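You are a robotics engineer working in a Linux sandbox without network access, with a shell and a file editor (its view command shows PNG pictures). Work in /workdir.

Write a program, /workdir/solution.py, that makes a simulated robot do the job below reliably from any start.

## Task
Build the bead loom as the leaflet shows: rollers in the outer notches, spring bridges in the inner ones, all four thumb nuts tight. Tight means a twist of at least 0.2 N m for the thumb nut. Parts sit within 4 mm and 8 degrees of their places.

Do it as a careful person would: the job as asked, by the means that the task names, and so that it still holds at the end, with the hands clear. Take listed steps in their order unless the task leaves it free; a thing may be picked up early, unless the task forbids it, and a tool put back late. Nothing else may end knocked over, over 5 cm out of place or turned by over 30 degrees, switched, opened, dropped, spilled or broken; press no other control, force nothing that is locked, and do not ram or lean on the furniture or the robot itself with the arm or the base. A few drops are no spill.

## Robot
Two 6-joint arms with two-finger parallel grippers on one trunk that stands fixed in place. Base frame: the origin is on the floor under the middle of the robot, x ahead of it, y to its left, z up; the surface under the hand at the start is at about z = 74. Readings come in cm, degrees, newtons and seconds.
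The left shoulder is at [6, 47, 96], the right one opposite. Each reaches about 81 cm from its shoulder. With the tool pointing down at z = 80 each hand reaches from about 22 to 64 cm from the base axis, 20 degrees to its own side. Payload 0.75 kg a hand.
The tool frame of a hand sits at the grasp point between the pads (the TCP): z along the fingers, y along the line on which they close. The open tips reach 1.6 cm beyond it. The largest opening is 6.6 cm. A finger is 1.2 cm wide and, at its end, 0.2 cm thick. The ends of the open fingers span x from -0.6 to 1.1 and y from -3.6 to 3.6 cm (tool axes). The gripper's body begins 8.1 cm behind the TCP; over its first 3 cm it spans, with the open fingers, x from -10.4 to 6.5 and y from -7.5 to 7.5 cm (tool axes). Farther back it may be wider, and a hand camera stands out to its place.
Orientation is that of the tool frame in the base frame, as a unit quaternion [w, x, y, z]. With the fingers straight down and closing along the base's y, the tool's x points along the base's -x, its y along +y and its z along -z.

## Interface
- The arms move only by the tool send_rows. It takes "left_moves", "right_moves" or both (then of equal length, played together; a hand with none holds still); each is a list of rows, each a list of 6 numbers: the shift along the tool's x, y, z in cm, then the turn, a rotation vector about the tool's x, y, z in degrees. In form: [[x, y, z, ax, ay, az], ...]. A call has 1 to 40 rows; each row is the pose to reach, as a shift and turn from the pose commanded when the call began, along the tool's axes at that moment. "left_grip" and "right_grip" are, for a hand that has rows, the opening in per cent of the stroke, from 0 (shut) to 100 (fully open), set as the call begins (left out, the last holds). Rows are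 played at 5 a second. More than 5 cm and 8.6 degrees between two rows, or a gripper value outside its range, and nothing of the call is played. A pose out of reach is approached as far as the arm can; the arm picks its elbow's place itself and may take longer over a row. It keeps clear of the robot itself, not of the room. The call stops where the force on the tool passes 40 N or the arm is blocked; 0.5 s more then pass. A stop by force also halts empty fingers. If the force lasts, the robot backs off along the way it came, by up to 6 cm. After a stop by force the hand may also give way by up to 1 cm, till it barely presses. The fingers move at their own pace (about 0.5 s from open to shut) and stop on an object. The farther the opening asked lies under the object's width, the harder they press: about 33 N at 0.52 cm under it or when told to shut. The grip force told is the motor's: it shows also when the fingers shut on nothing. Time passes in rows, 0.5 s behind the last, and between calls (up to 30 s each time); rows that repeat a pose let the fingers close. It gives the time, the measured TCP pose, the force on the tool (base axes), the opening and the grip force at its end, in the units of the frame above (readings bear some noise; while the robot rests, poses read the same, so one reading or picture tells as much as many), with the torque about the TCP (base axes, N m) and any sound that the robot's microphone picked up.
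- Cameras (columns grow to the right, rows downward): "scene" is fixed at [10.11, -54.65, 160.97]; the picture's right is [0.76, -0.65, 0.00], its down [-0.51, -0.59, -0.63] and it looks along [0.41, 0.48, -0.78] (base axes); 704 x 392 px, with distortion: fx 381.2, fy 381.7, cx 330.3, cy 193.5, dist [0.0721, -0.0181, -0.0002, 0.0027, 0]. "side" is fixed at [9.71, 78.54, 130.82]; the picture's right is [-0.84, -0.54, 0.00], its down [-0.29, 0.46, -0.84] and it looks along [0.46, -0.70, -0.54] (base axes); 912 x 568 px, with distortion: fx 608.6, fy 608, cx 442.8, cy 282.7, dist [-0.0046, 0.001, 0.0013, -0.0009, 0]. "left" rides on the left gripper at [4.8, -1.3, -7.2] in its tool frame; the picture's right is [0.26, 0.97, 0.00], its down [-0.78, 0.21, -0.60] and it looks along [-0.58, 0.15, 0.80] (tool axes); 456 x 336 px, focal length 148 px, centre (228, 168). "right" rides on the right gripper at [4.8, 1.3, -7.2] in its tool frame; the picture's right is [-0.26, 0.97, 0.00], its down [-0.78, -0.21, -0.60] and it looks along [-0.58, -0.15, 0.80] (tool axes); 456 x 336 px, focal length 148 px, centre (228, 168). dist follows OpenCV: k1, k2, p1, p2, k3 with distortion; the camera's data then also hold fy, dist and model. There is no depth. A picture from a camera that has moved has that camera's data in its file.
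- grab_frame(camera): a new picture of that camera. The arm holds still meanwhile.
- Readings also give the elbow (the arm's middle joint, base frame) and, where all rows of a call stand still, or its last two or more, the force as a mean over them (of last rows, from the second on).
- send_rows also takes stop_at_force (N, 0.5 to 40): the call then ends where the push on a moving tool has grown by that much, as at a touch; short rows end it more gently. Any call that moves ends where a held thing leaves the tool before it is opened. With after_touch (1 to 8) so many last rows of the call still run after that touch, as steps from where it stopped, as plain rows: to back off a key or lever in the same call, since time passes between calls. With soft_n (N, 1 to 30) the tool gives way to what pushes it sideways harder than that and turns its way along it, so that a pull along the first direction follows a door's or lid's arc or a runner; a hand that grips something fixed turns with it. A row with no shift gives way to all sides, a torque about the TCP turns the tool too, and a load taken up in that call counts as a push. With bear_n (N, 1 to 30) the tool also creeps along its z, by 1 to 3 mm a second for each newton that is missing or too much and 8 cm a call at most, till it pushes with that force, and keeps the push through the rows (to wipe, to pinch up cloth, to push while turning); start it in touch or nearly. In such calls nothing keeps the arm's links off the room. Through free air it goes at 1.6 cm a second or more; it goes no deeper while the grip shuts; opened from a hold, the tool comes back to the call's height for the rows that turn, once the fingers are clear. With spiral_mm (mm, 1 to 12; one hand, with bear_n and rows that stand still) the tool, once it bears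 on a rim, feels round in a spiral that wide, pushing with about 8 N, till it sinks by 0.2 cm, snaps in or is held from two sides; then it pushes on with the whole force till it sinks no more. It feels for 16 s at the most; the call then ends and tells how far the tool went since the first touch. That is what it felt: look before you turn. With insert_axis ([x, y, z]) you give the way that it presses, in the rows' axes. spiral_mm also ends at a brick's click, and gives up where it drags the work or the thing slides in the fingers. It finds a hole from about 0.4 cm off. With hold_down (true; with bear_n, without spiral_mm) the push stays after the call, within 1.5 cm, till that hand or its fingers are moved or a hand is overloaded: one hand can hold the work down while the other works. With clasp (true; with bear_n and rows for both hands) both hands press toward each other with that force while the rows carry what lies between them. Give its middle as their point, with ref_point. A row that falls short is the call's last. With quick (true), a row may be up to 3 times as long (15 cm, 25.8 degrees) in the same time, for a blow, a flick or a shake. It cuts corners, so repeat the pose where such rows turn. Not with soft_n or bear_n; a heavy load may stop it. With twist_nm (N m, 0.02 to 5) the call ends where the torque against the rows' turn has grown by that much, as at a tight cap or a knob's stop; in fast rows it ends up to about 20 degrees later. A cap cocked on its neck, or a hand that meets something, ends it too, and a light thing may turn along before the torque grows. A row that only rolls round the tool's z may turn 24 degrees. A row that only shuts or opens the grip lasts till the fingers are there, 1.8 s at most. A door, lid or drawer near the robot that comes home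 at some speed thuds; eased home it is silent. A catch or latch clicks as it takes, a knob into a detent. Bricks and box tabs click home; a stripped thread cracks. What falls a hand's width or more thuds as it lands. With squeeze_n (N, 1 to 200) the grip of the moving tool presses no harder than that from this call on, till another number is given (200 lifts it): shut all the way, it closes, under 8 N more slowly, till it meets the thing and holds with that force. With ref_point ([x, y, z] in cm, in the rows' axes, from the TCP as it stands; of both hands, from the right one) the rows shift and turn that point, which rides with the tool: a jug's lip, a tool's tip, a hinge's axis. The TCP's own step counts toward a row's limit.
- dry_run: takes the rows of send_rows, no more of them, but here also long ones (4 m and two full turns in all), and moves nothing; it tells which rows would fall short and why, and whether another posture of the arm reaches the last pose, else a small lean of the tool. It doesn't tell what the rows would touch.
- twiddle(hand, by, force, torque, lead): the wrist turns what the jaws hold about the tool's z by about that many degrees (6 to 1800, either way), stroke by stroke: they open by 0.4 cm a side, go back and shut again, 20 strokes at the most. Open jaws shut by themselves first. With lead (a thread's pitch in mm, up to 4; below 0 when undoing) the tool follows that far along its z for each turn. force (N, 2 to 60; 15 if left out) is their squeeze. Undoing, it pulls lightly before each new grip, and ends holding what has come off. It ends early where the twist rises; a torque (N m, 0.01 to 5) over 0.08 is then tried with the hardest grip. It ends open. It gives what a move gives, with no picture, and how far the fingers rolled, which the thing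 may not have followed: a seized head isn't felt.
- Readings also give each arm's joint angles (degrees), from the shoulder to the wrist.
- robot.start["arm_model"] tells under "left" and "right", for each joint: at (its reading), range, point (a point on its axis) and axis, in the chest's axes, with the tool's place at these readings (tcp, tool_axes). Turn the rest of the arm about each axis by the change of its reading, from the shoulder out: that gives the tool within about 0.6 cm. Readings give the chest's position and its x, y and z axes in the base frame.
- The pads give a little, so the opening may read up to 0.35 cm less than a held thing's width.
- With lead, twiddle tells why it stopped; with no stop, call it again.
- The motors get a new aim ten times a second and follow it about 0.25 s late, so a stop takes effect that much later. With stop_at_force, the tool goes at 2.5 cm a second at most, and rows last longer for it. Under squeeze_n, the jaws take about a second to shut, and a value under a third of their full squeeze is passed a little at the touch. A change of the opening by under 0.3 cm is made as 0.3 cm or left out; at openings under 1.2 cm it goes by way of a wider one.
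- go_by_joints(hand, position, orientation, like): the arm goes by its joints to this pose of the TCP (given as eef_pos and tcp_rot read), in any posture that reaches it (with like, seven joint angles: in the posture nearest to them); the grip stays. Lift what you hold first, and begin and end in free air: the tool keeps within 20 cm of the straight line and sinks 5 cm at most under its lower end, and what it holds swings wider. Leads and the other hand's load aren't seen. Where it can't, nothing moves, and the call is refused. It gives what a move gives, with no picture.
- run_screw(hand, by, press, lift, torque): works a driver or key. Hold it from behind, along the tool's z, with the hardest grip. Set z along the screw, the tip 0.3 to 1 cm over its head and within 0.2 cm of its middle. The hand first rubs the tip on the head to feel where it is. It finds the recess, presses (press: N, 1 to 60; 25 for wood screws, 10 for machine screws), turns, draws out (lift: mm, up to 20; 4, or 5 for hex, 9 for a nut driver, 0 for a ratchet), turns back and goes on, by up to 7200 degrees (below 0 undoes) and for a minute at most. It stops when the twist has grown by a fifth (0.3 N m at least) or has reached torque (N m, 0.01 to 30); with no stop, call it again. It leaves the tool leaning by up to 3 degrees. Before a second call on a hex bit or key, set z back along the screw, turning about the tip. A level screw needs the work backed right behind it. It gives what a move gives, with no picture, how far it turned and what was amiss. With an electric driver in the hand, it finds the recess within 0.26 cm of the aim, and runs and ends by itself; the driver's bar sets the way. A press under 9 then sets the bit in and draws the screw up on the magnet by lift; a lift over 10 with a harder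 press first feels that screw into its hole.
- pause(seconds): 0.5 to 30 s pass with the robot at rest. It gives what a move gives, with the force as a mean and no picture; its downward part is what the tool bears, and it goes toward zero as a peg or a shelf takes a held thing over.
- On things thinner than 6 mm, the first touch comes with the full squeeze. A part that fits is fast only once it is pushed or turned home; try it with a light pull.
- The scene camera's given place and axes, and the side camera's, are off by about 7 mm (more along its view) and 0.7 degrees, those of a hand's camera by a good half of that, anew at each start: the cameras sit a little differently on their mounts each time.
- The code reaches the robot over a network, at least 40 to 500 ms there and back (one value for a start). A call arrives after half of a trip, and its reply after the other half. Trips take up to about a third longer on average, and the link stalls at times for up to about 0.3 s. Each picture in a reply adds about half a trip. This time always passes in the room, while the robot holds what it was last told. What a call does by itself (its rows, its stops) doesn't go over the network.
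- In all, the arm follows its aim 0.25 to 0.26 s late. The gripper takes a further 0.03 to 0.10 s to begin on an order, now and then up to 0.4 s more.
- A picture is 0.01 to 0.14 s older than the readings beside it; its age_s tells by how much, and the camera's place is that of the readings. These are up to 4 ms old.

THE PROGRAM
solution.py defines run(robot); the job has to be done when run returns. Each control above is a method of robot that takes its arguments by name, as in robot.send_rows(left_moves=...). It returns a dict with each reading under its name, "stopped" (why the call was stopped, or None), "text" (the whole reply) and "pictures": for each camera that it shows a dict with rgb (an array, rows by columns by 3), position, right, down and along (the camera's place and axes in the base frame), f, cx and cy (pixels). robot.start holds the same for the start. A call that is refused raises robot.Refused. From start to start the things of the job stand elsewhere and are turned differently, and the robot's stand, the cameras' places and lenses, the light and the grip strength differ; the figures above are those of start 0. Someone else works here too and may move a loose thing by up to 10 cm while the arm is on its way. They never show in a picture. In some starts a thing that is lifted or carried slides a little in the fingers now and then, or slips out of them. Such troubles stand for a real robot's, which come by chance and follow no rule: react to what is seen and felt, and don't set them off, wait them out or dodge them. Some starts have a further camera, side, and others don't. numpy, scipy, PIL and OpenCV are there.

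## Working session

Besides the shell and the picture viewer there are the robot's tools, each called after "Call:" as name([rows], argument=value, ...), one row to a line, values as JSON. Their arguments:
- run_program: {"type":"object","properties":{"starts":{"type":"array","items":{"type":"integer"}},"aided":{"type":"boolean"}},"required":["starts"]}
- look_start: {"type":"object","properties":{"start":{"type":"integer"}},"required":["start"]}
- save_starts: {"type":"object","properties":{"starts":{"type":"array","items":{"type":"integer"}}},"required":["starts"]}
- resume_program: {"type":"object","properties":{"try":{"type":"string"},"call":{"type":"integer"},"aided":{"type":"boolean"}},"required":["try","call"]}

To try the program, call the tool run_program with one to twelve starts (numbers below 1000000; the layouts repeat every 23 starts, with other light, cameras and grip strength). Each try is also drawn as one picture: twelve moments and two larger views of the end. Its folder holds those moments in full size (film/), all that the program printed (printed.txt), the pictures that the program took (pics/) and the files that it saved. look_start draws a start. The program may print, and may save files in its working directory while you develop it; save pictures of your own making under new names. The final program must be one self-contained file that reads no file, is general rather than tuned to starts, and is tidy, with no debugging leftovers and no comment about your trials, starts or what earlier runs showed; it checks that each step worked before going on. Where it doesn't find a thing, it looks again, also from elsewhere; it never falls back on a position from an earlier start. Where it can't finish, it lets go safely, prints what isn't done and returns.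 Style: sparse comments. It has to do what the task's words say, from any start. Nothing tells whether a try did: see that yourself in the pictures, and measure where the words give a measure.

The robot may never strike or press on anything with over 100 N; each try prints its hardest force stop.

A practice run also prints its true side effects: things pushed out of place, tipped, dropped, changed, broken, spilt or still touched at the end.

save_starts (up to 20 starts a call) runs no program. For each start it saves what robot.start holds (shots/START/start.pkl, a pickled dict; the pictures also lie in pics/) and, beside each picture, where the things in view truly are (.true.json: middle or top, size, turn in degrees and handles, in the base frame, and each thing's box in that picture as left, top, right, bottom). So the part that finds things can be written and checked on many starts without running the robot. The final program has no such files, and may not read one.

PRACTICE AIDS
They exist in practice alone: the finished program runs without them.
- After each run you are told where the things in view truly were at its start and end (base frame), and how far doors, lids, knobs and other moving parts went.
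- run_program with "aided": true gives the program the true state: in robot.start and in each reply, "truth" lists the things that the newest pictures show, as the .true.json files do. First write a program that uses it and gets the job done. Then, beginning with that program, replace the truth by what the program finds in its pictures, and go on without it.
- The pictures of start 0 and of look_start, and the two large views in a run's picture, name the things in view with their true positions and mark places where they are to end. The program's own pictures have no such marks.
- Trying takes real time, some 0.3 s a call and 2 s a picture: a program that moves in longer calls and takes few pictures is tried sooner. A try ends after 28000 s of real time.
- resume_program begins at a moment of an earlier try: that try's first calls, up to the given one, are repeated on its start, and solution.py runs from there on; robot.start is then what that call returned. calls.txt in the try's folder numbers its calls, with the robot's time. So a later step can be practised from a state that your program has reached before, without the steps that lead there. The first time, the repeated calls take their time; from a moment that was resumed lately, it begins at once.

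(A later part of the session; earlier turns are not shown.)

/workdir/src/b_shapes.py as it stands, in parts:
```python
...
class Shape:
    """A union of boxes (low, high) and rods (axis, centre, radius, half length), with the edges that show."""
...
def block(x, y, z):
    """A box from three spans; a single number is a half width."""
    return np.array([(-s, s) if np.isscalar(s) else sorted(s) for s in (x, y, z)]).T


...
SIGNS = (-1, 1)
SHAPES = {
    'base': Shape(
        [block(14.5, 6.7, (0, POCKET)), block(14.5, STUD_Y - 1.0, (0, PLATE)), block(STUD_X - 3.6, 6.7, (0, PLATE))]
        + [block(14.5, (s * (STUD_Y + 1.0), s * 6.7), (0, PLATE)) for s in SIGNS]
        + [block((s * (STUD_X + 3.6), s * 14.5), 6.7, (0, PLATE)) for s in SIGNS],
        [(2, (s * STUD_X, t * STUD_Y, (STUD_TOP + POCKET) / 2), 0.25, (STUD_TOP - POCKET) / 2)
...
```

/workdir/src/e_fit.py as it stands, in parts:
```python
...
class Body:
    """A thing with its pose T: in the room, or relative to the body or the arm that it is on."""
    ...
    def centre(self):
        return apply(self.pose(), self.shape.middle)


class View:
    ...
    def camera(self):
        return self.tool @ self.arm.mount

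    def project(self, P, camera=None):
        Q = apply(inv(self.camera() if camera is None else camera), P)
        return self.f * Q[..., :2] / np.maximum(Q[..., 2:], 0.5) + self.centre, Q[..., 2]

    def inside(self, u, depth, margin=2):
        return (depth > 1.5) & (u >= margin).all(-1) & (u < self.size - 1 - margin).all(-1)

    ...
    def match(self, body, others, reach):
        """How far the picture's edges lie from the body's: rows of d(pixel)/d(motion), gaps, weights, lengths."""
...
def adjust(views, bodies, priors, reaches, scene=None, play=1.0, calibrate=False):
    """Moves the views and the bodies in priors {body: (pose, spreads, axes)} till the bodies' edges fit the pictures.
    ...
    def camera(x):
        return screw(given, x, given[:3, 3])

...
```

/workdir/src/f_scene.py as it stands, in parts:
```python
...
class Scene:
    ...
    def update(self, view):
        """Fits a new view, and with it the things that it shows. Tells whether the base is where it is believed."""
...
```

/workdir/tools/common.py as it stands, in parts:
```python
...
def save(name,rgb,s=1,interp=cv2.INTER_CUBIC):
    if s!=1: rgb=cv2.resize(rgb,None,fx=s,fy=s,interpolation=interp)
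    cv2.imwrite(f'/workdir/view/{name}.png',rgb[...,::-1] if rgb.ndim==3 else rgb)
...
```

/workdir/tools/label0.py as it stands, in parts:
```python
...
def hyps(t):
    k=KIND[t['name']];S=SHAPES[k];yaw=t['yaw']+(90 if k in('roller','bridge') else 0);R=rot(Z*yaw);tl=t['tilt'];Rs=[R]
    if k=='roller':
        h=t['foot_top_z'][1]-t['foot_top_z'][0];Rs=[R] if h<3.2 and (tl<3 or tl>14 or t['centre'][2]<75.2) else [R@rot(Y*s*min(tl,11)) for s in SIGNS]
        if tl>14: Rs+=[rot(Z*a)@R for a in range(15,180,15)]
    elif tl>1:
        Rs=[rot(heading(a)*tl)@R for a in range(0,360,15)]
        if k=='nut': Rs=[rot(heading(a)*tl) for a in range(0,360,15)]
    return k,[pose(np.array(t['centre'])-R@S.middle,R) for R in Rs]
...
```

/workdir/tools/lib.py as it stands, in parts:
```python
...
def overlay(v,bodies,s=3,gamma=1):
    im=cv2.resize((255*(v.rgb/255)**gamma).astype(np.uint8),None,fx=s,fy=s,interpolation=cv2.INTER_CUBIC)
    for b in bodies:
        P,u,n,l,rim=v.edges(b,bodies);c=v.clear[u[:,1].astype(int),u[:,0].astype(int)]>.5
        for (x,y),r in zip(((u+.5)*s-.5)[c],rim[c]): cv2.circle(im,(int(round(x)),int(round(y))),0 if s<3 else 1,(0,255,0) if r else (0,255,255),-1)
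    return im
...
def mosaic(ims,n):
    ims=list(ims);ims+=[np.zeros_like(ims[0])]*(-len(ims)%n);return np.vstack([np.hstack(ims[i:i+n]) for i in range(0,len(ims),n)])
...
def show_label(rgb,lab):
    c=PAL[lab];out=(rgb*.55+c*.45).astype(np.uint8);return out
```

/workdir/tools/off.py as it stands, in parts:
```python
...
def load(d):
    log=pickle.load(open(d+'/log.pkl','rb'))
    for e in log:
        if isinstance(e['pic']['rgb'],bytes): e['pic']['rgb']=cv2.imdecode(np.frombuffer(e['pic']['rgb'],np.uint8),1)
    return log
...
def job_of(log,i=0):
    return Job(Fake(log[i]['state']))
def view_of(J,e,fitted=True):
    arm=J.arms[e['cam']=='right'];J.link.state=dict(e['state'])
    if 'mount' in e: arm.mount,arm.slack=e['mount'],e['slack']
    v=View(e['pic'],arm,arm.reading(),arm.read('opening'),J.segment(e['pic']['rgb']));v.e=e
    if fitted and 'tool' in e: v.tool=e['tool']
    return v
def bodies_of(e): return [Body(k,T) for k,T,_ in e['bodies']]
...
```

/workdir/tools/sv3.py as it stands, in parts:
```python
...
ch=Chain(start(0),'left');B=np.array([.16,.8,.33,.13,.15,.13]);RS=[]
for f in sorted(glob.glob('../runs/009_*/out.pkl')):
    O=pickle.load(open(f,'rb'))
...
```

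```bash
cd /workdir; f() { grep -v "held \[" | sed 's/; the commanded pose is now the measured one//; s/array//g; s/  */ /g' | sed "s/{'hand.*'lead': 0.8}//" | cut -c1-200; }; sed -n '/inspect nut/,$p' runs/012_start9/dev.txt | f | grep -v "hold nothing" | head -75; echo; tail -42 runs/012_start21/dev.txt | f | grep -v "hold nothing"| tail -22
```

```text
[430 794s] inspect nut [40.42 22.06 75.48] up [-0. -0. 1.] moved [0.09 0.13] fix [ 0.04 -0.01 -0.07 0.04 -0.21 0.09]
[430 794s] take left nut tilt 0 cost 0.0 w 2.54 q [-36. -46. 91. -0. 45. -6.]
[445 819s] above [ 0.29 -0.39 1.63] F [-0.4, -0.1, -3.3] M [-0.1, 0.0, 0.03]
[446 821s] first [ 0.39 -0.17 1.45] F [-0.7, -1.7, 11.6] M [0.26, 0.04, -0.01]
[447 827s] > send_rows {'bear_n': 6, 'spiral_mm': 4} | the left tool went since the first touch: [-0.24, -0.46, -0.47] / stopped in row 2 (left hand): it sank and bears again, or is held from two side
[447 827s] spiral [ 0.82 -0.43 0.97] F [-2.6, 1.9, 1.2] M [-0.07, -0.08, 0.0]
[448 827s] seen [ 0.91 -0.73 0.88] F [-2.6, 1.9, 1.2] M [-0.07, -0.08, 0.0]
[450 850s] > twiddle  | fingers rolled: 150.0 / strokes: 2 / stopped: the grip shut on nothing
[450 850s] twiddle [ 0.44 -0.68 0.23] F [0.6, -1.0, 0.8] M [0.04, 0.04, -0.05]
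[452 910s] > twiddle  | fingers rolled: 900.0 / strokes: 6
[452 910s] twiddle [0.95 0.09 0.06] F [0.7, -1.0, 0.0] M [0.07, 0.05, 0.03]
[454 952s] > twiddle  | fingers rolled: 180.0 / strokes: 2 / stopped: the grip shut on nothing
[454 952s] twiddle [ 0.56 -0.72 0.72] F [0.4, 0.1, 0.2] M [0.12, 0.04, -0.01]
[456 955s] twiddle [ 0.56 -0.72 0.72] F [0.8, -0.6, 0.3] M [0.07, 0.04, -0.03]
[458 957s] twiddle [ 0.56 -0.72 0.72] F [0.2, -1.9, 1.3] M [0.13, 0.04, -0.03]
[460 960s] twiddle [ 0.56 -0.72 0.72] F [-0.3, -0.7, 1.0] M [0.09, 0.06, -0.02]
[462 963s] twiddle [ 0.56 -0.72 0.72] F [0.3, -1.0, 1.5] M [0.11, 0.07, -0.04]
[467 968s] base True [0.56 1.51] support 188 231
[467 968s] SEATED nut [-0.06 -0. -0.02 -0.27 -0.72 0. ] [17. 44.] truth (([ 1.4 , -0.57, -0.9 ]), -13.0, 2)
[470 972s] inspect nut [33.37 17.12 74.67] up [-0. 0. 1.] moved [0.05 0.3 ] fix [ 0.08 -0.09 -0.17 0.09 0.06 0.12]
[470 972s] take left nut tilt 0 cost 0.0 w 2.54 q [-47. -47. 96. -0. 42. -2.]
[483 991s] above [ 0.01 -0.03 1.81] F [-4.8, 3.9, -0.2] M [-0.05, -0.06, 0.01]
[484 993s] first [0.04 0. 1.05] F [0.6, 1.0, 1.9] M [0.04, 0.09, -0.01]
[486 1022s] > twiddle  | fingers rolled: 140.0 / strokes: 2 / stopped: the grip shut on nothing
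[486 1022s] twiddle [ 0.19 -0.16 1.32] F [-2.6, 3.8, 0.2] M [-0.08, -0.07, -0.01]
[488 1025s] twiddle [ 0.19 -0.16 1.32] F [-3.0, 1.8, 0.6] M [-0.08, -0.07, 0.02]
[490 1027s] twiddle [ 0.19 -0.16 1.32] F [-2.1, 3.0, 0.6] M [-0.09, -0.07, 0.03]
[492 1030s] twiddle [ 0.19 -0.16 1.32] F [-2.4, 2.0, 1.3] M [-0.08, -0.08, 0.06]
[494 1033s] twiddle [ 0.19 -0.16 1.32] F [-2.0, 2.3, 0.0] M [-0.11, -0.06, 0.02]
[496 1036s] twiddle [ 0.19 -0.16 1.32] F [-2.4, 2.4, 0.5] M [-0.12, -0.07, 0.02]
[498 1038s] twiddle [ 0.19 -0.16 1.32] F [-1.9, 2.3, 0.5] M [-0.1, -0.03, 0.05]
[503 1044s] SEATED nut [ 0.16 0.04 0.28 -0.33 0.55 0. ] [36. 45.] truth (([-0.01, 0.09, 0.8 ]), -17.0, 0)
[506 1051s] base True [0.51 0.03] support 22 28
[506 1051s] inspect nut [ 36.15 -42.74 74.68] up [-0. -0.01 1. ] moved [0.23 1.04] fix [0. 0.28 0.04 0.08 0.1 0.33]
[506 1051s] take right nut tilt 0 cost 0.0 w 2.54 q [ 8. -59. 119. -1. 30. -36.]
[518 1070s] above [-0. -0.01 1.76] F [0.0, 1.0, 0.9] M [-0.16, 0.06, 0.01]
[519 1072s] first [-0.07 0.08 1.26] F [-0.6, -1.7, 8.5] M [-0.26, 0.11, 0.05]
[520 1082s] > send_rows {'bear_n': 6, 'spiral_mm': 4} | the right tool went since the first touch: [0.09, -0.59, -0.77] / stopped in row 2 (right hand): it sank and bears again, or is held from two si
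[520 1082s] spiral [0.51 0.1 0.51] F [-0.7, -1.3, 4.1] M [0.05, -0.25, -0.01]
[521 1082s] base True [0.52 0.13] support 177 192
[521 1082s] seen [-0.04 0.05 0.62] F [-0.7, -1.3, 4.1] M [0.05, -0.25, -0.01]
[523 1145s] > twiddle  | fingers rolled: 192.0 / strokes: 4
[523 1145s] twiddle [-0.41 0.57 0.04] F [-1.6, -0.2, 1.3] M [-0.02, 0.01, 0.05]
[525 1215s] > twiddle  | fingers rolled: 138.0 / strokes: 3
[525 1215s] twiddle [ 0.07 0.21 -0.62] F [2.6, 3.5, -0.5] M [-0.1, 0.04, -0.01]
[527 1278s] > twiddle  | fingers rolled: 40.0 / strokes: 2 / stopped: the twist at the wrist rose to the torque asked for
[527 1278s] twiddle [ 0.07 1.21 -0.55] F [-0.5, -1.0, -0.6] M [0.11, -0.12, 0.04]
[532 1283s] base True [0.72 2.84] support 106 290
[532 1283s] SEATED nut [ 0.02 0. 0.09 -0.06 -0.22 0. ] [44. 54.] truth (([-18.3 , -0.85, -0.9 ]), -12.0, 2)
[535 1287s] inspect nut [ 34.75 -30.88 74.6 ] up [0.09 0.03 1. ] moved [0.07 5.63] fix [-0.02 0.17 0.15 -0.07 0.26 0.22]
[535 1287s] take right nut tilt 5 cost 0.0 w 2.54 q [ 30. -58. 118. -2. 25. 33.]
[546 1304s] base True [0.53 0.72] support 122 154
[547 1305s] above [0.04 0.04 1.84] F [-4.5, -4.0, -0.1] M [0.09, -0.05, -0.01]
[548 1307s] first [-0.1 -0.02 1.04] F [0.9, 1.1, 0.5] M [-0.06, 0.13, 0.01]
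[550 1369s] > twiddle  | fingers rolled: 360.0 / strokes: 9
[550 1369s] twiddle [ 0.03 -0.03 0.64] F [1.4, 1.4, 0.7] M [-0.1, 0.11, -0.01]
[552 1432s] > twiddle  | fingers rolled: 336.0 / strokes: 7
[552 1432s] twiddle [ 0.38 -0.54 -0.03] F [1.8, 1.5, 0.1] M [-0.1, 0.13, 0.02]
[554 1509s] > twiddle  | fingers rolled: 540.0 / strokes: 5
[554 1509s] twiddle [ 2.07 -0.69 -0.24] F [2.8, 4.0, -0.7] M [0.01, 0.05, 0.01]
[556 1580s] > twiddle  | fingers rolled: 300.0 / strokes: 5
[556 1580s] twiddle [ 2.04 -0.59 0.31] F [3.4, 3.3, -0.3] M [-0.1, 0.12, -0.04]
[558 1654s] > twiddle  | fingers rolled: 251.0 / strokes: 5
[558 1654s] twiddle [ 2.15 -0.51 -0.42] F [0.9, 1.1, 0.1] M [0.0, -0.05, 0.04]
[560 1694s] > twiddle  | fingers rolled: 0.0 / strokes: 0 / stopped: the grip shut on nothing
[560 1694s] twiddle [ 2.12 -0.46 -0.57] F [0.1, 0.8, 0.1] M [0.02, -0.04, 0.02]
[562 1696s] twiddle [ 2.12 -0.46 -0.57] F [0.9, -0.7, 0.6] M [0.04, -0.08, -0.02]
[567 1701s] base False [0. 0.] support 30 196
[567 1701s] TROUBLE the base is not where it was
[606 1776s] survey 16 base [ 32.81 -7.2 -81.89] stretch 53.9 front 25.0 [[33.1, -7.3, 98.0]] [-2.3 0.3 0. 6. -0.8 -1. ] [-0.9 -0.1 0.4 1.5 0.8 -2.9]

[623 1042s] twiddle [ 0.3 -0.37 1.58] F [-0.9, 0.5, -0.2] M [0.07, -0.05, -0.01]
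[625 1045s] twiddle [ 0.3 -0.37 1.58] F [0.1, 0.2, 0.0] M [0.1, -0.06, -0.01]
[627 1047s] twiddle [ 0.3 -0.37 1.58] F [0.6, -0.1, 0.4] M [0.12, -0.02, 0.02]
[629 1049s] twiddle [ 0.3 -0.37 1.58] F [-0.5, -0.2, 1.6] M [0.08, -0.09, -0.01]
[631 1052s] twiddle [ 0.3 -0.37 1.58] F [-0.8, -0.2, 0.2] M [0.12, -0.02, -0.03]
[636 1056s] SEATED nut [ 0.06 0.14 0.2 -0.87 0.24 -0.01] [40. 46.] truth (([-0.06, -0.03, 0.8 ]), 31.0, 0)
[640 1067s] inspect nut [32.02 16.03 74.7 ] up [0.14 0.55 0.83] moved [0.28 0.93] fix [ 0.04 -0.15 0. -0.27 0.05 -0.19]
[640 1067s] take left nut tilt 34 cost 6.0 w 2.54 q [ -67. -48. 109. 65. 36. -127.]
[657 1093s] above [0.14 0.12 1.9 ] F [-3.4, 3.9, -1.3] M [-0.07, -0.01, -0.01]
[658 1095s] first [ 0.02 -0.09 1.29] F [-1.9, 1.5, 0.9] M [0.07, 0.03, -0.03]
[659 1099s] > send_rows {'bear_n': 6, 'spiral_mm': 4} | the left tool went since the first touch: [-0.07, 0.06, -0.69] / stopped in row 2 (left hand): it sank and bears again, or is held from two side
[659 1099s] spiral [-0.01 -0.15 0.44] F [-2.1, 3.5, 5.4] M [-0.05, -0.14, 0.01]
[660 1099s] seen [-0.03 -0.14 0.47] F [-2.1, 3.5, 5.4] M [-0.05, -0.14, 0.01]
[662 1179s] > twiddle  | fingers rolled: 500.0 / strokes: 4 / stopped: the grip shut on nothing
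[662 1179s] twiddle [-0.42 -0.29 1.49] F [0.4, -0.7, 2.3] M [0.11, 0.07, -0.01]
[664 1181s] twiddle [-0.42 -0.29 1.49] F [-0.3, -0.4, 0.7] M [0.12, 0.03, 0.0]
[666 1184s] twiddle [-0.42 -0.29 1.49] F [0.9, -1.4, 0.9] M [0.13, 0.05, -0.01]
[668 1186s] twiddle [-0.42 -0.29 1.49] F [0.4, -1.6, 1.4] M [0.1, 0.07, -0.03]
[670 1188s] twiddle [-0.42 -0.29 1.49] F [0.9, 0.3, 1.0] M [0.11, 0.04, -0.03]
[672 1191s] twiddle [-0.42 -0.29 1.48] F [0.4, -0.7, 0.7] M [0.13, 0.04, -0.01]
[674 1193s] twiddle [-0.42 -0.29 1.48] F [0.1, -0.8, 0.7] M [0.16, 0.08, -0.03]
[679 1198s] SEATED nut [0.02 0.01 0.14 0.4 0.37 0. ] [35. 48.] truth (([-0.03, -0.08, 0.7 ]), -31.0, 0)
```

View /workdir/runs/012_start9/film.png

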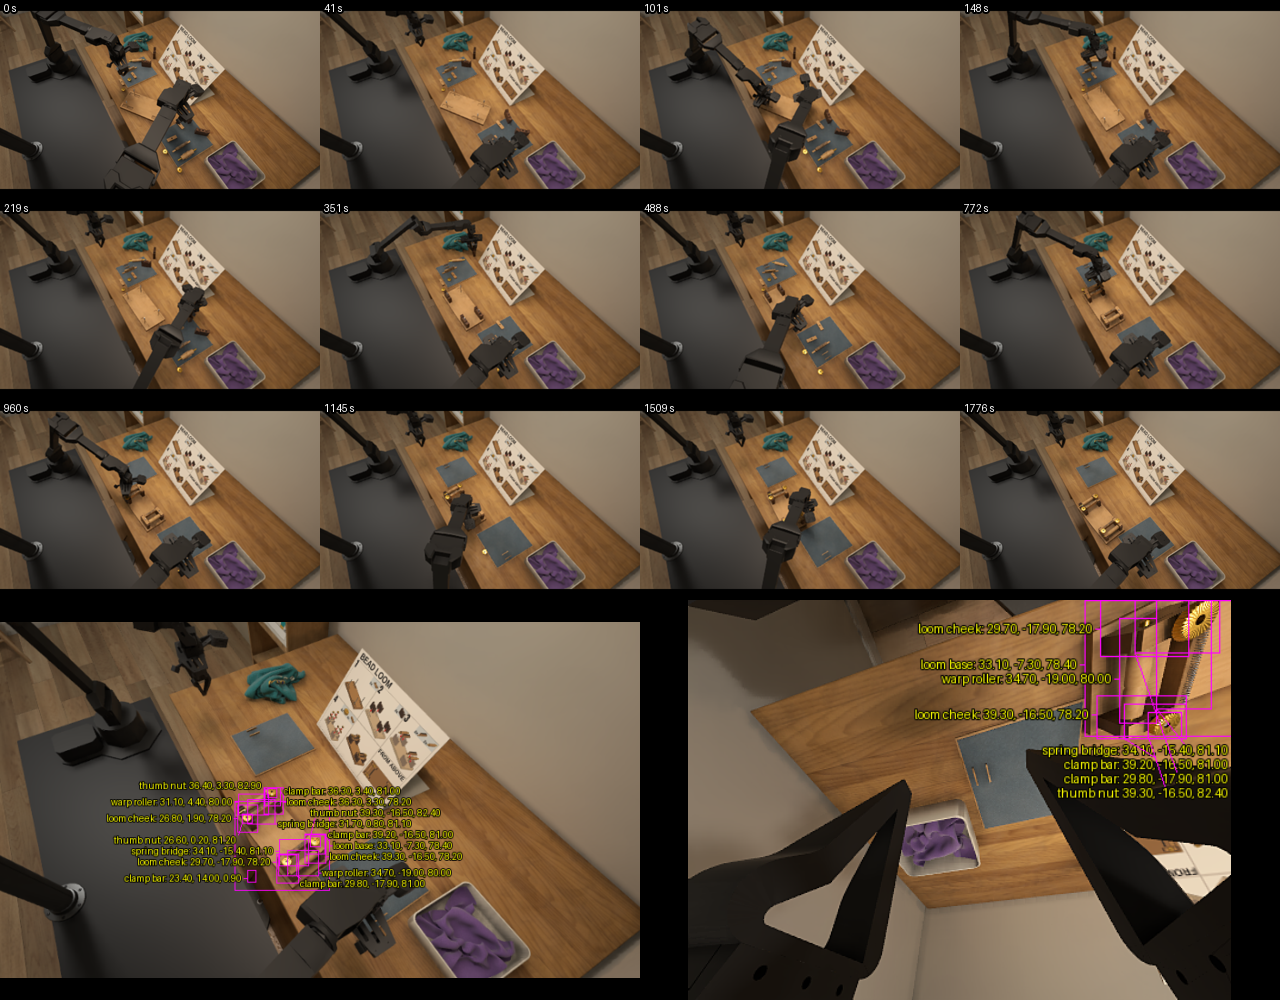

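```bash
cd /workdir/tools && cat > sv4.py <<'E'
"""sv4.py run n1,n2.. [scale] : overlay of logged bodies"""
from off import *
log=load('../runs/'+sys.argv[1]);J=job_of(log);ims=[];s=int(sys.argv[3]) if len(sys.argv)>3 else 2
crop=[int(a) for a in sys.argv[4].split(',')] if len(sys.argv)>4 else [0,0,456,336]
for n in map(int,sys.argv[2].split(',')):
    e=min(log,key=lambda e:abs(e['n']-n));v=view_of(J,e);cut=lambda im:im[crop[1]*s:crop[3]*s,crop[0]*s:crop[2]*s]
    mode=os.environ.get('M','o')
    if 'r' in mode: ims.append(cut(overlay(v,[],s,.7)))
    if 'o' in mode: ims.append(cut(overlay(v,bodies_of(e) if e.get('bodies') else [],s,.7)))
    if 'n' in mode: ims.append(cut(cv2.resize(show_label(e['pic']['rgb'],v.prob.argmax(0)),None,fx=s,fy=s,interpolation=0)))
save('a',mosaic(ims,int(os.environ.get('C',2))))
E
M=ro python3 sv4.py 012_start21 383,311 3 90,0,330,200; python3 - <<'E'
from off import *
import collections
C=collections.defaultdict(collections.Counter)
for d in glob.glob('../runs/012*'):
    for e in pickle.load(open(d+'/log.pkl','rb')):
        b=[t for t in e['truth'] if 'base' in t['name']]
        for t in e['truth']:
            if b and np.hypot(*np.subtract(t['centre'],b[0]['centre'])[:2])<13 and t['foot_top_z'][0]>75.2: C[t['name'],tuple(t['size'])][tuple(t['foot_top_z']),t['centre'][2]]+=1
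for k,c in C.items(): print(k,c.most_common(5))
print([t for t in e['truth'] if 'nut' in t['name']])
E
```

```text
('loom cheek', (7.0, 1.8, 5.5)) [(((75.5, 81.0), 78.2), 2207), (((75.5, 81.0), 78.3), 31), (((75.7, 81.4), 78.6), 13), (((75.5, 81.1), 78.3), 4), (((83.7, 89.2), 86.4), 2)]
('warp roller', (2.2, 12.0, 2.2)) [(((78.7, 81.4), 80.0), 607), (((78.5, 81.6), 80.0), 304), (((78.5, 81.9), 80.2), 10), (((78.6, 81.5), 80.1), 9), (((78.7, 81.4), 80.1), 9)]
('spring bridge', (1.2, 11.6, 2.9)) [(((79.7, 82.6), 81.1), 534), (((79.1, 80.8), 80.0), 113), (((79.6, 83.6), 81.6), 91), (((79.5, 81.9), 80.7), 20), (((79.6, 82.6), 81.1), 4)]
('clamp bar', (5.8, 1.8, 1.1)) [(((80.5, 81.6), 81.0), 645), (((81.2, 83.4), 82.3), 175), (((80.5, 81.7), 81.1), 116), (((76.0, 77.1), 76.5), 109), (((80.5, 82.3), 81.4), 21)]
('thumb nut', (2.6, 2.6, 1.4)) [(((82.2, 83.6), 82.9), 70), (((80.4, 81.9), 81.2), 59), (((81.7, 83.1), 82.4), 22), (((82.1, 83.5), 82.8), 9), (((82.4, 83.9), 83.2), 2)]
[{'name': 'thumb nut', 'centre': [40.6, 6.3, 82.8], 'size': [2.6, 2.6, 1.4], 'yaw': -34.0, 'tilt': 0, 'foot_top_z': [82.1, 83.5]}, {'name': 'thumb nut', 'centre': [24.9, 4.4, 74.7], 'size': [2.6, 2.6, 1.4], 'yaw': -103.0, 'tilt': 180, 'foot_top_z': [74.0, 75.4]}, {'name': 'thumb nut', 'centre': [39.4, -13.7, 82.9], 'size': [2.6, 2.6, 1.4], 'yaw': 28.0, 'tilt': 0, 'foot_top_z': [82.2, 83.6]}]
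```

View /workdir/view/a.png

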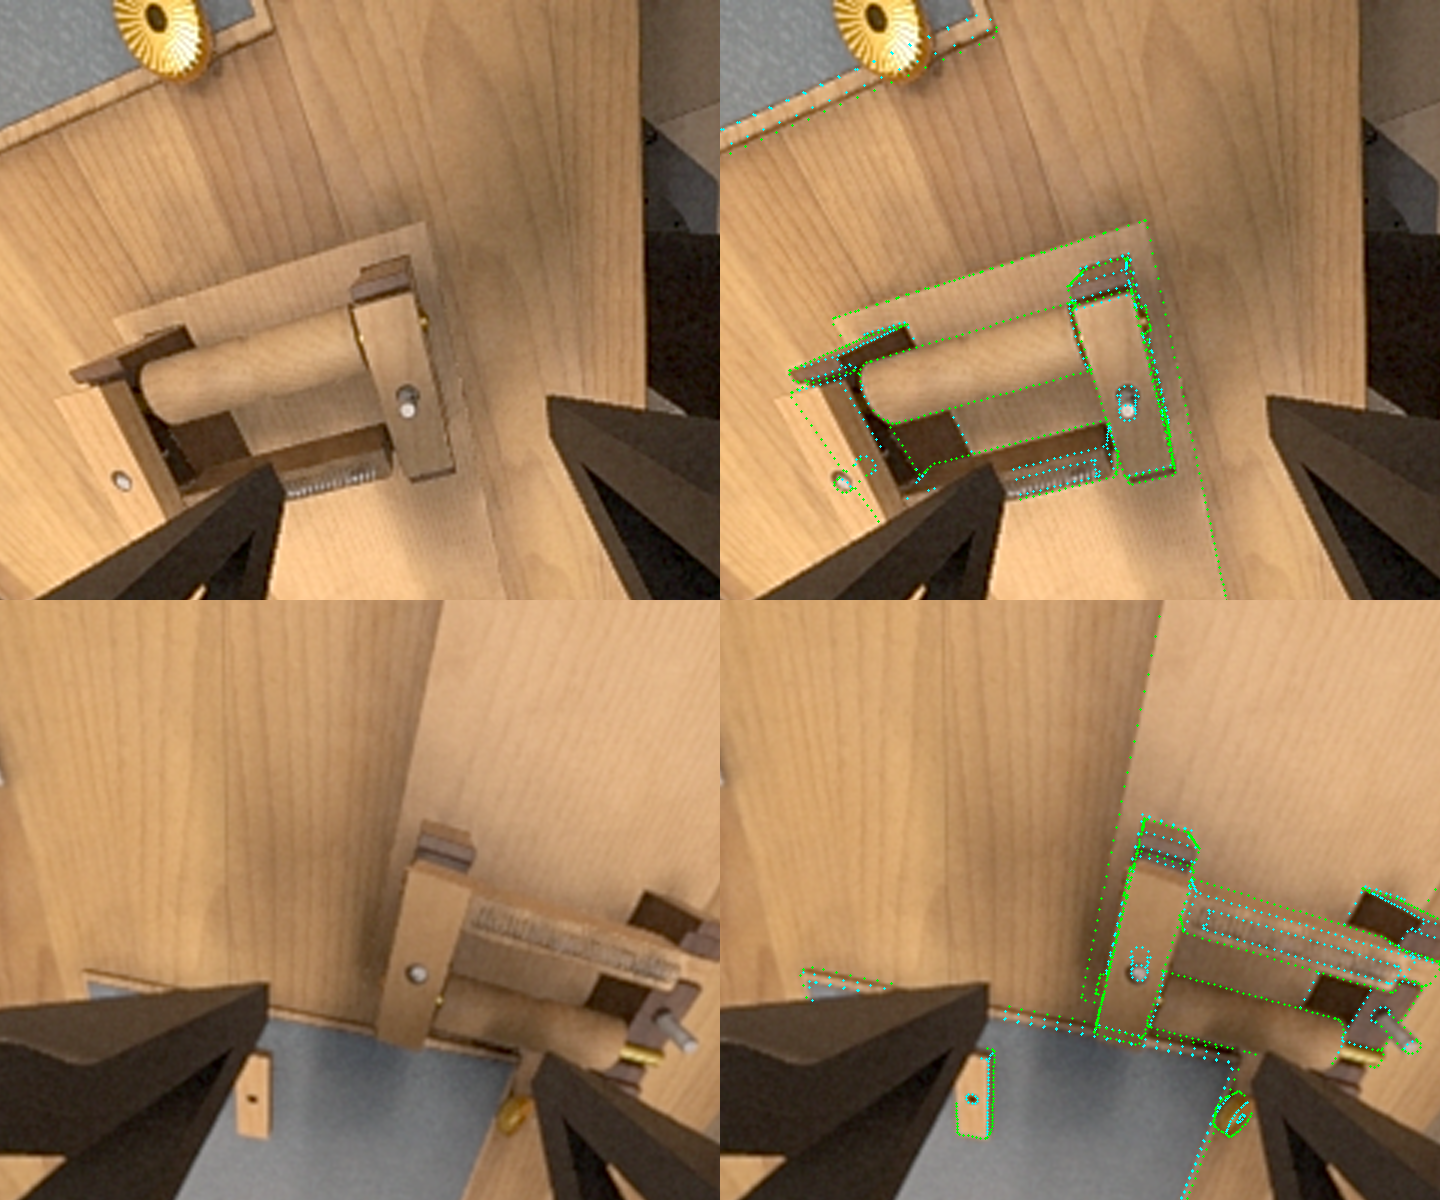

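```bash
cd /workdir/tools && cat > dims2.py <<'E'
from off import *
from multiprocessing import Pool
cv2.setNumThreads(1)
P0=dict(plate=2.0,px=3.6,py=1.0,nx=1.88,nw=.48,horn=3.1,nz=4.15,seat=5.0,rb=3.7,ra=.39,bb=3.72,bt=2.4,bw=.6,tw=.4,sr=.28,sl=3.2,sx=10.,sy=4.8,stud=.25,mx=11.8,my=10.4,mz=.7,fx=11.4,fy=10.,nr=1.27,cr=.7,ch=.4,nh=.3,hole=.34)
def shapes(p):
    g=type('p',(),p);PO=1.5
    return {'base':Shape([block(14.5,6.7,(0,PO)),block(14.5,g.sy-g.py,(0,g.plate)),block(g.sx-g.px,6.7,(0,g.plate))]+[block(14.5,(s*(g.sy+g.py),s*6.7),(0,g.plate)) for s in SIGNS]+[block((s*(g.sx+g.px),s*14.5),6.7,(0,g.plate)) for s in SIGNS],[(2,(s*g.sx,t*g.sy,(8.9+PO)/2),g.stud,(8.9-PO)/2) for s in SIGNS for t in SIGNS],step=.45),
    'mat':Shape([block(g.mx,g.my,(0,g.mz)),block(g.fx,g.fy,(0,.8))],step=.7),
    'cheek':Shape([block(3.5,.9,(0,g.nz)),block(g.nx-g.nw,.9,(0,g.seat))]+[block((s*(g.nx+g.nw),s*3.5),.9,(0,g.seat)) for s in SIGNS]+[block((s*g.horn,s*3.5),.9,(0,5.5)) for s in SIGNS],holes=[((0,0,g.seat),g.hole),((0,0,0),g.hole)]),
    'roller':Shape(rods=[(0,(0,0,0),1.1,g.rb),(0,(0,0,0),g.ra,6.)]),
    'bridge':Shape([block(g.bb,g.bw,(0,g.bt)),block(5.8,g.tw,(0,.8))],[(0,(0,0,2.9-g.sr),g.sr,g.sl)]),
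    'bar':Shape([block(2.9,.9,(0,1.1))],holes=[((0,0,1.1),g.hole),((0,0,0),g.hole)]),
    'nut':Shape(rods=[(2,(0,0,.7+g.ch/2),g.nr,.7-g.ch/2),(2,(0,0,g.ch/2),g.cr,g.ch/2)],holes=[((0,0,1.4),g.nh),((0,0,0),g.nh)],step=.2)}
KINDS=dict(base='plate px py sx sy stud',mat='mx my mz fx fy',cheek='nx nw horn nz seat hole',roller='rb ra',bridge='bb bt bw tw sr sl',nut='nr cr ch nh')
V=[]
for d,last in(('012_start21',420),('012_start9',380),('012_start1',200),('012_start4',300)):
    log=load('../runs/'+d)
    for e in [e for e in log if e.get('bodies') and e['n']<last+(d=='012_start21')*250 and (not e.get('survey') or e['n']%5==0)]:
        J=job_of(log);J.segment=V[0][2] if V else J.segment;v=view_of(J,e);v.prob=v.prob.astype(np.float16);V.append((v,e,J.segment))
def task(a):
    kind,name=a;out=[];vals=P0[name]+np.array([-2,-1,0,1,2])*(.1 if kind in('base','mat') and name!='stud' else .06)
    cand=[(v,i,np.linalg.norm(Body(k,T).centre()-v.camera()[:3,3])) for v,e,_ in V for i,(k,T,st) in enumerate(e['bodies']) if k==kind and v.inside(*v.project(Body(k,T).centre()),30)]
    cand=sorted(cand,key=lambda c:c[2]);cand=cand[:90:3] if kind not in('base','mat') else cand[::max(1,len(cand)//30)]
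    for val in vals:
        SHAPES.update(shapes({**P0,name:val}));tot=0
        for v,i,_ in cand:
            keep=v.prob;v.prob=keep.astype('f');B=bodies_of(v.e);b=B[i]
            adjust([v],[b],{b:(b.T,[.4,.4,.4,3,3,3],np.eye(3))},[3,2,2],B,play=0);_,d,w,l=v.match(b,B,2);tot+=w@np.exp(-d*d/.4)/(l.sum()+5);v.prob=keep
        out.append(tot/len(cand))
    out=np.array(out);print(kind,name,vals,(1000*(out-out.max())).round(),'%.2f'%out.max(),flush=True)
with Pool(2) as P: P.map(task,[(k,n) for k,ns in KINDS.items() for n in ns.split()],1)
E
time python3 dims2.py
```

```text
base plate [1.8 1.9 2.  2.1 2.2] [ -2.   0.  -3.  -9. -39.] 0.67
base px [3.4 3.5 3.6 3.7 3.8] [ -6.  -5.   0. -39. -45.] 0.67
base py [0.8 0.9 1.  1.1 1.2] [ -59.  -41.    0.  -95. -140.] 0.67
base sx [ 9.8  9.9 10.  10.1 10.2] [-40. -20.   0. -36. -48.] 0.67
base sy [4.6 4.7 4.8 4.9 5. ] [-121.  -86.    0.  -49. -119.] 0.67
base stud [0.13 0.19 0.25 0.31 0.37] [-14. -10.   0.  -3. -34.] 0.67
mat mx [11.6 11.7 11.8 11.9 12. ] [-29. -12.   0. -23. -43.] 0.63
mat my [10.2 10.3 10.4 10.5 10.6] [-14.   0. -30. -42. -56.] 0.66
mat mz [0.5 0.6 0.7 0.8 0.9] [  0. -17. -31. -34. -12.] 0.66
mat fx [11.2 11.3 11.4 11.5 11.6] [-97. -31.   0. -12. -49.] 0.63
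mat fy [ 9.8  9.9 10.  10.1 10.2] [-49. -29. -14.   0. -12.] 0.65
cheek nx [1.76 1.82 1.88 1.94 2.  ] [-26.   0.  -4. -16. -56.] 0.62
cheek nw [0.36 0.42 0.48 0.54 0.6 ] [-44. -29.  -7.   0. -38.] 0.62
cheek horn [2.98 3.04 3.1  3.16 3.22] [-25.   0.  -4. -14. -51.] 0.62
cheek nz [4.03 4.09 4.15 4.21 4.27] [-18. -13.   0.  -6. -15.] 0.61
cheek seat [4.88 4.94 5.   5.06 5.12] [-13.   0.  -3. -36. -49.] 0.62
cheek hole [0.22 0.28 0.34 0.4  0.46] [ 0. -1. -0. -0. -9.] 0.61
roller rb [3.58 3.64 3.7  3.76 3.82] [-49. -26.   0. -19. -44.] 0.60
roller ra [0.27 0.33 0.39 0.45 0.51] [-52. -43.   0. -44. -57.] 0.60
bridge bb [3.6  3.66 3.72 3.78 3.84] [-5.  0. -3. -2. -9.] 0.47
bridge bt [2.28 2.34 2.4  2.46 2.52] [  0.  -4.  -4.  -8. -17.] 0.47
bridge bw [0.48 0.54 0.6  0.66 0.72] [ -67.  -11.    0.  -53. -103.] 0.46
bridge tw [0.28 0.34 0.4  0.46 0.52] [-41. -24.   0. -20. -27.] 0.46
bridge sr [0.16 0.22 0.28 0.34 0.4 ] [-49. -53. -21.   0. -13.] 0.48
nut nr [1.15 1.21 1.27 1.33 1.39] [ -50.   -2.    0.  -32. -100.] 0.48
bridge sl [3.08 3.14 3.2  3.26 3.32] [-1.  0. -7. -6. -6.] 0.47
nut cr [0.58 0.64 0.7  0.76 0.82] [-0. -0. -0. -0.  0.] 0.48
nut ch [0.28 0.34 0.4  0.46 0.52] [-18. -13.  -6.   0. -14.] 0.48
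nut nh [0.18 0.24 0.3  0.36 0.42] [-26. -25.   0. -13. -62.] 0.48
real	1m28.101s
user	2m8.691s
sys	0m2.908s
```

```bash
cd /workdir && ls && wc -l src/*.py exp/*.py tools/*.py && cat build.sh
```

```text
build.sh
data
exp
nets
pics
runs
shots
solution.py
src
start0
tools
view
    73 src/a_math.py
   120 src/b_shapes.py
    78 src/c_arm.py
    56 src/d_net.py
   278 src/e_fit.py
   246 src/f_scene.py
   130 src/g_plan.py
   137 src/h_motion.py
   183 src/i_job.py
   210 src/j_build.py
    45 exp/arm0.py
    43 exp/collect.py
    68 exp/dev.py
    41 exp/e1.py
    54 exp/e2.py
    15 exp/fric.py
    18 exp/servo.py
    13 exp/servo2.py
    12 tools/chkm.py
    13 tools/chkm2.py
    19 tools/common.py
    37 tools/dims.py
    31 tools/dims2.py
    30 tools/fing.py
    89 tools/fing2.py
    33 tools/fitcams.py
    15 tools/fr.py
    19 tools/fr2.py
    31 tools/kin.py
   103 tools/label0.py
    18 tools/label1.py
    76 tools/lib.py
    76 tools/lib0.py
    13 tools/moved.py
    28 tools/off.py
    20 tools/ortho.py
     5 tools/showlab.py
     3 tools/shownet.py
     6 tools/sv.py
    13 tools/sv2.py
    11 tools/sv3.py
    11 tools/sv4.py
     9 tools/t_plan.py
    35 tools/t_scene.py
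   123 tools/train.py
  2687 total
#!/bin/bash
# build.sh [extra files]: solution.py = src + weights + extras
cd /workdir
{ cat src/[a-y]_*.py; printf '\n\n# the segmenter'"'"'s weights\nWEIGHTS = """\n'; fold -w 120 ${NET:-nets/net.txt}; printf '\n"""\n'; for f in "$@"; do cat $f; done; } > solution.py
python3 -c "compile(open('solution.py').read(),'s','exec')" && wc -c solution.py
```

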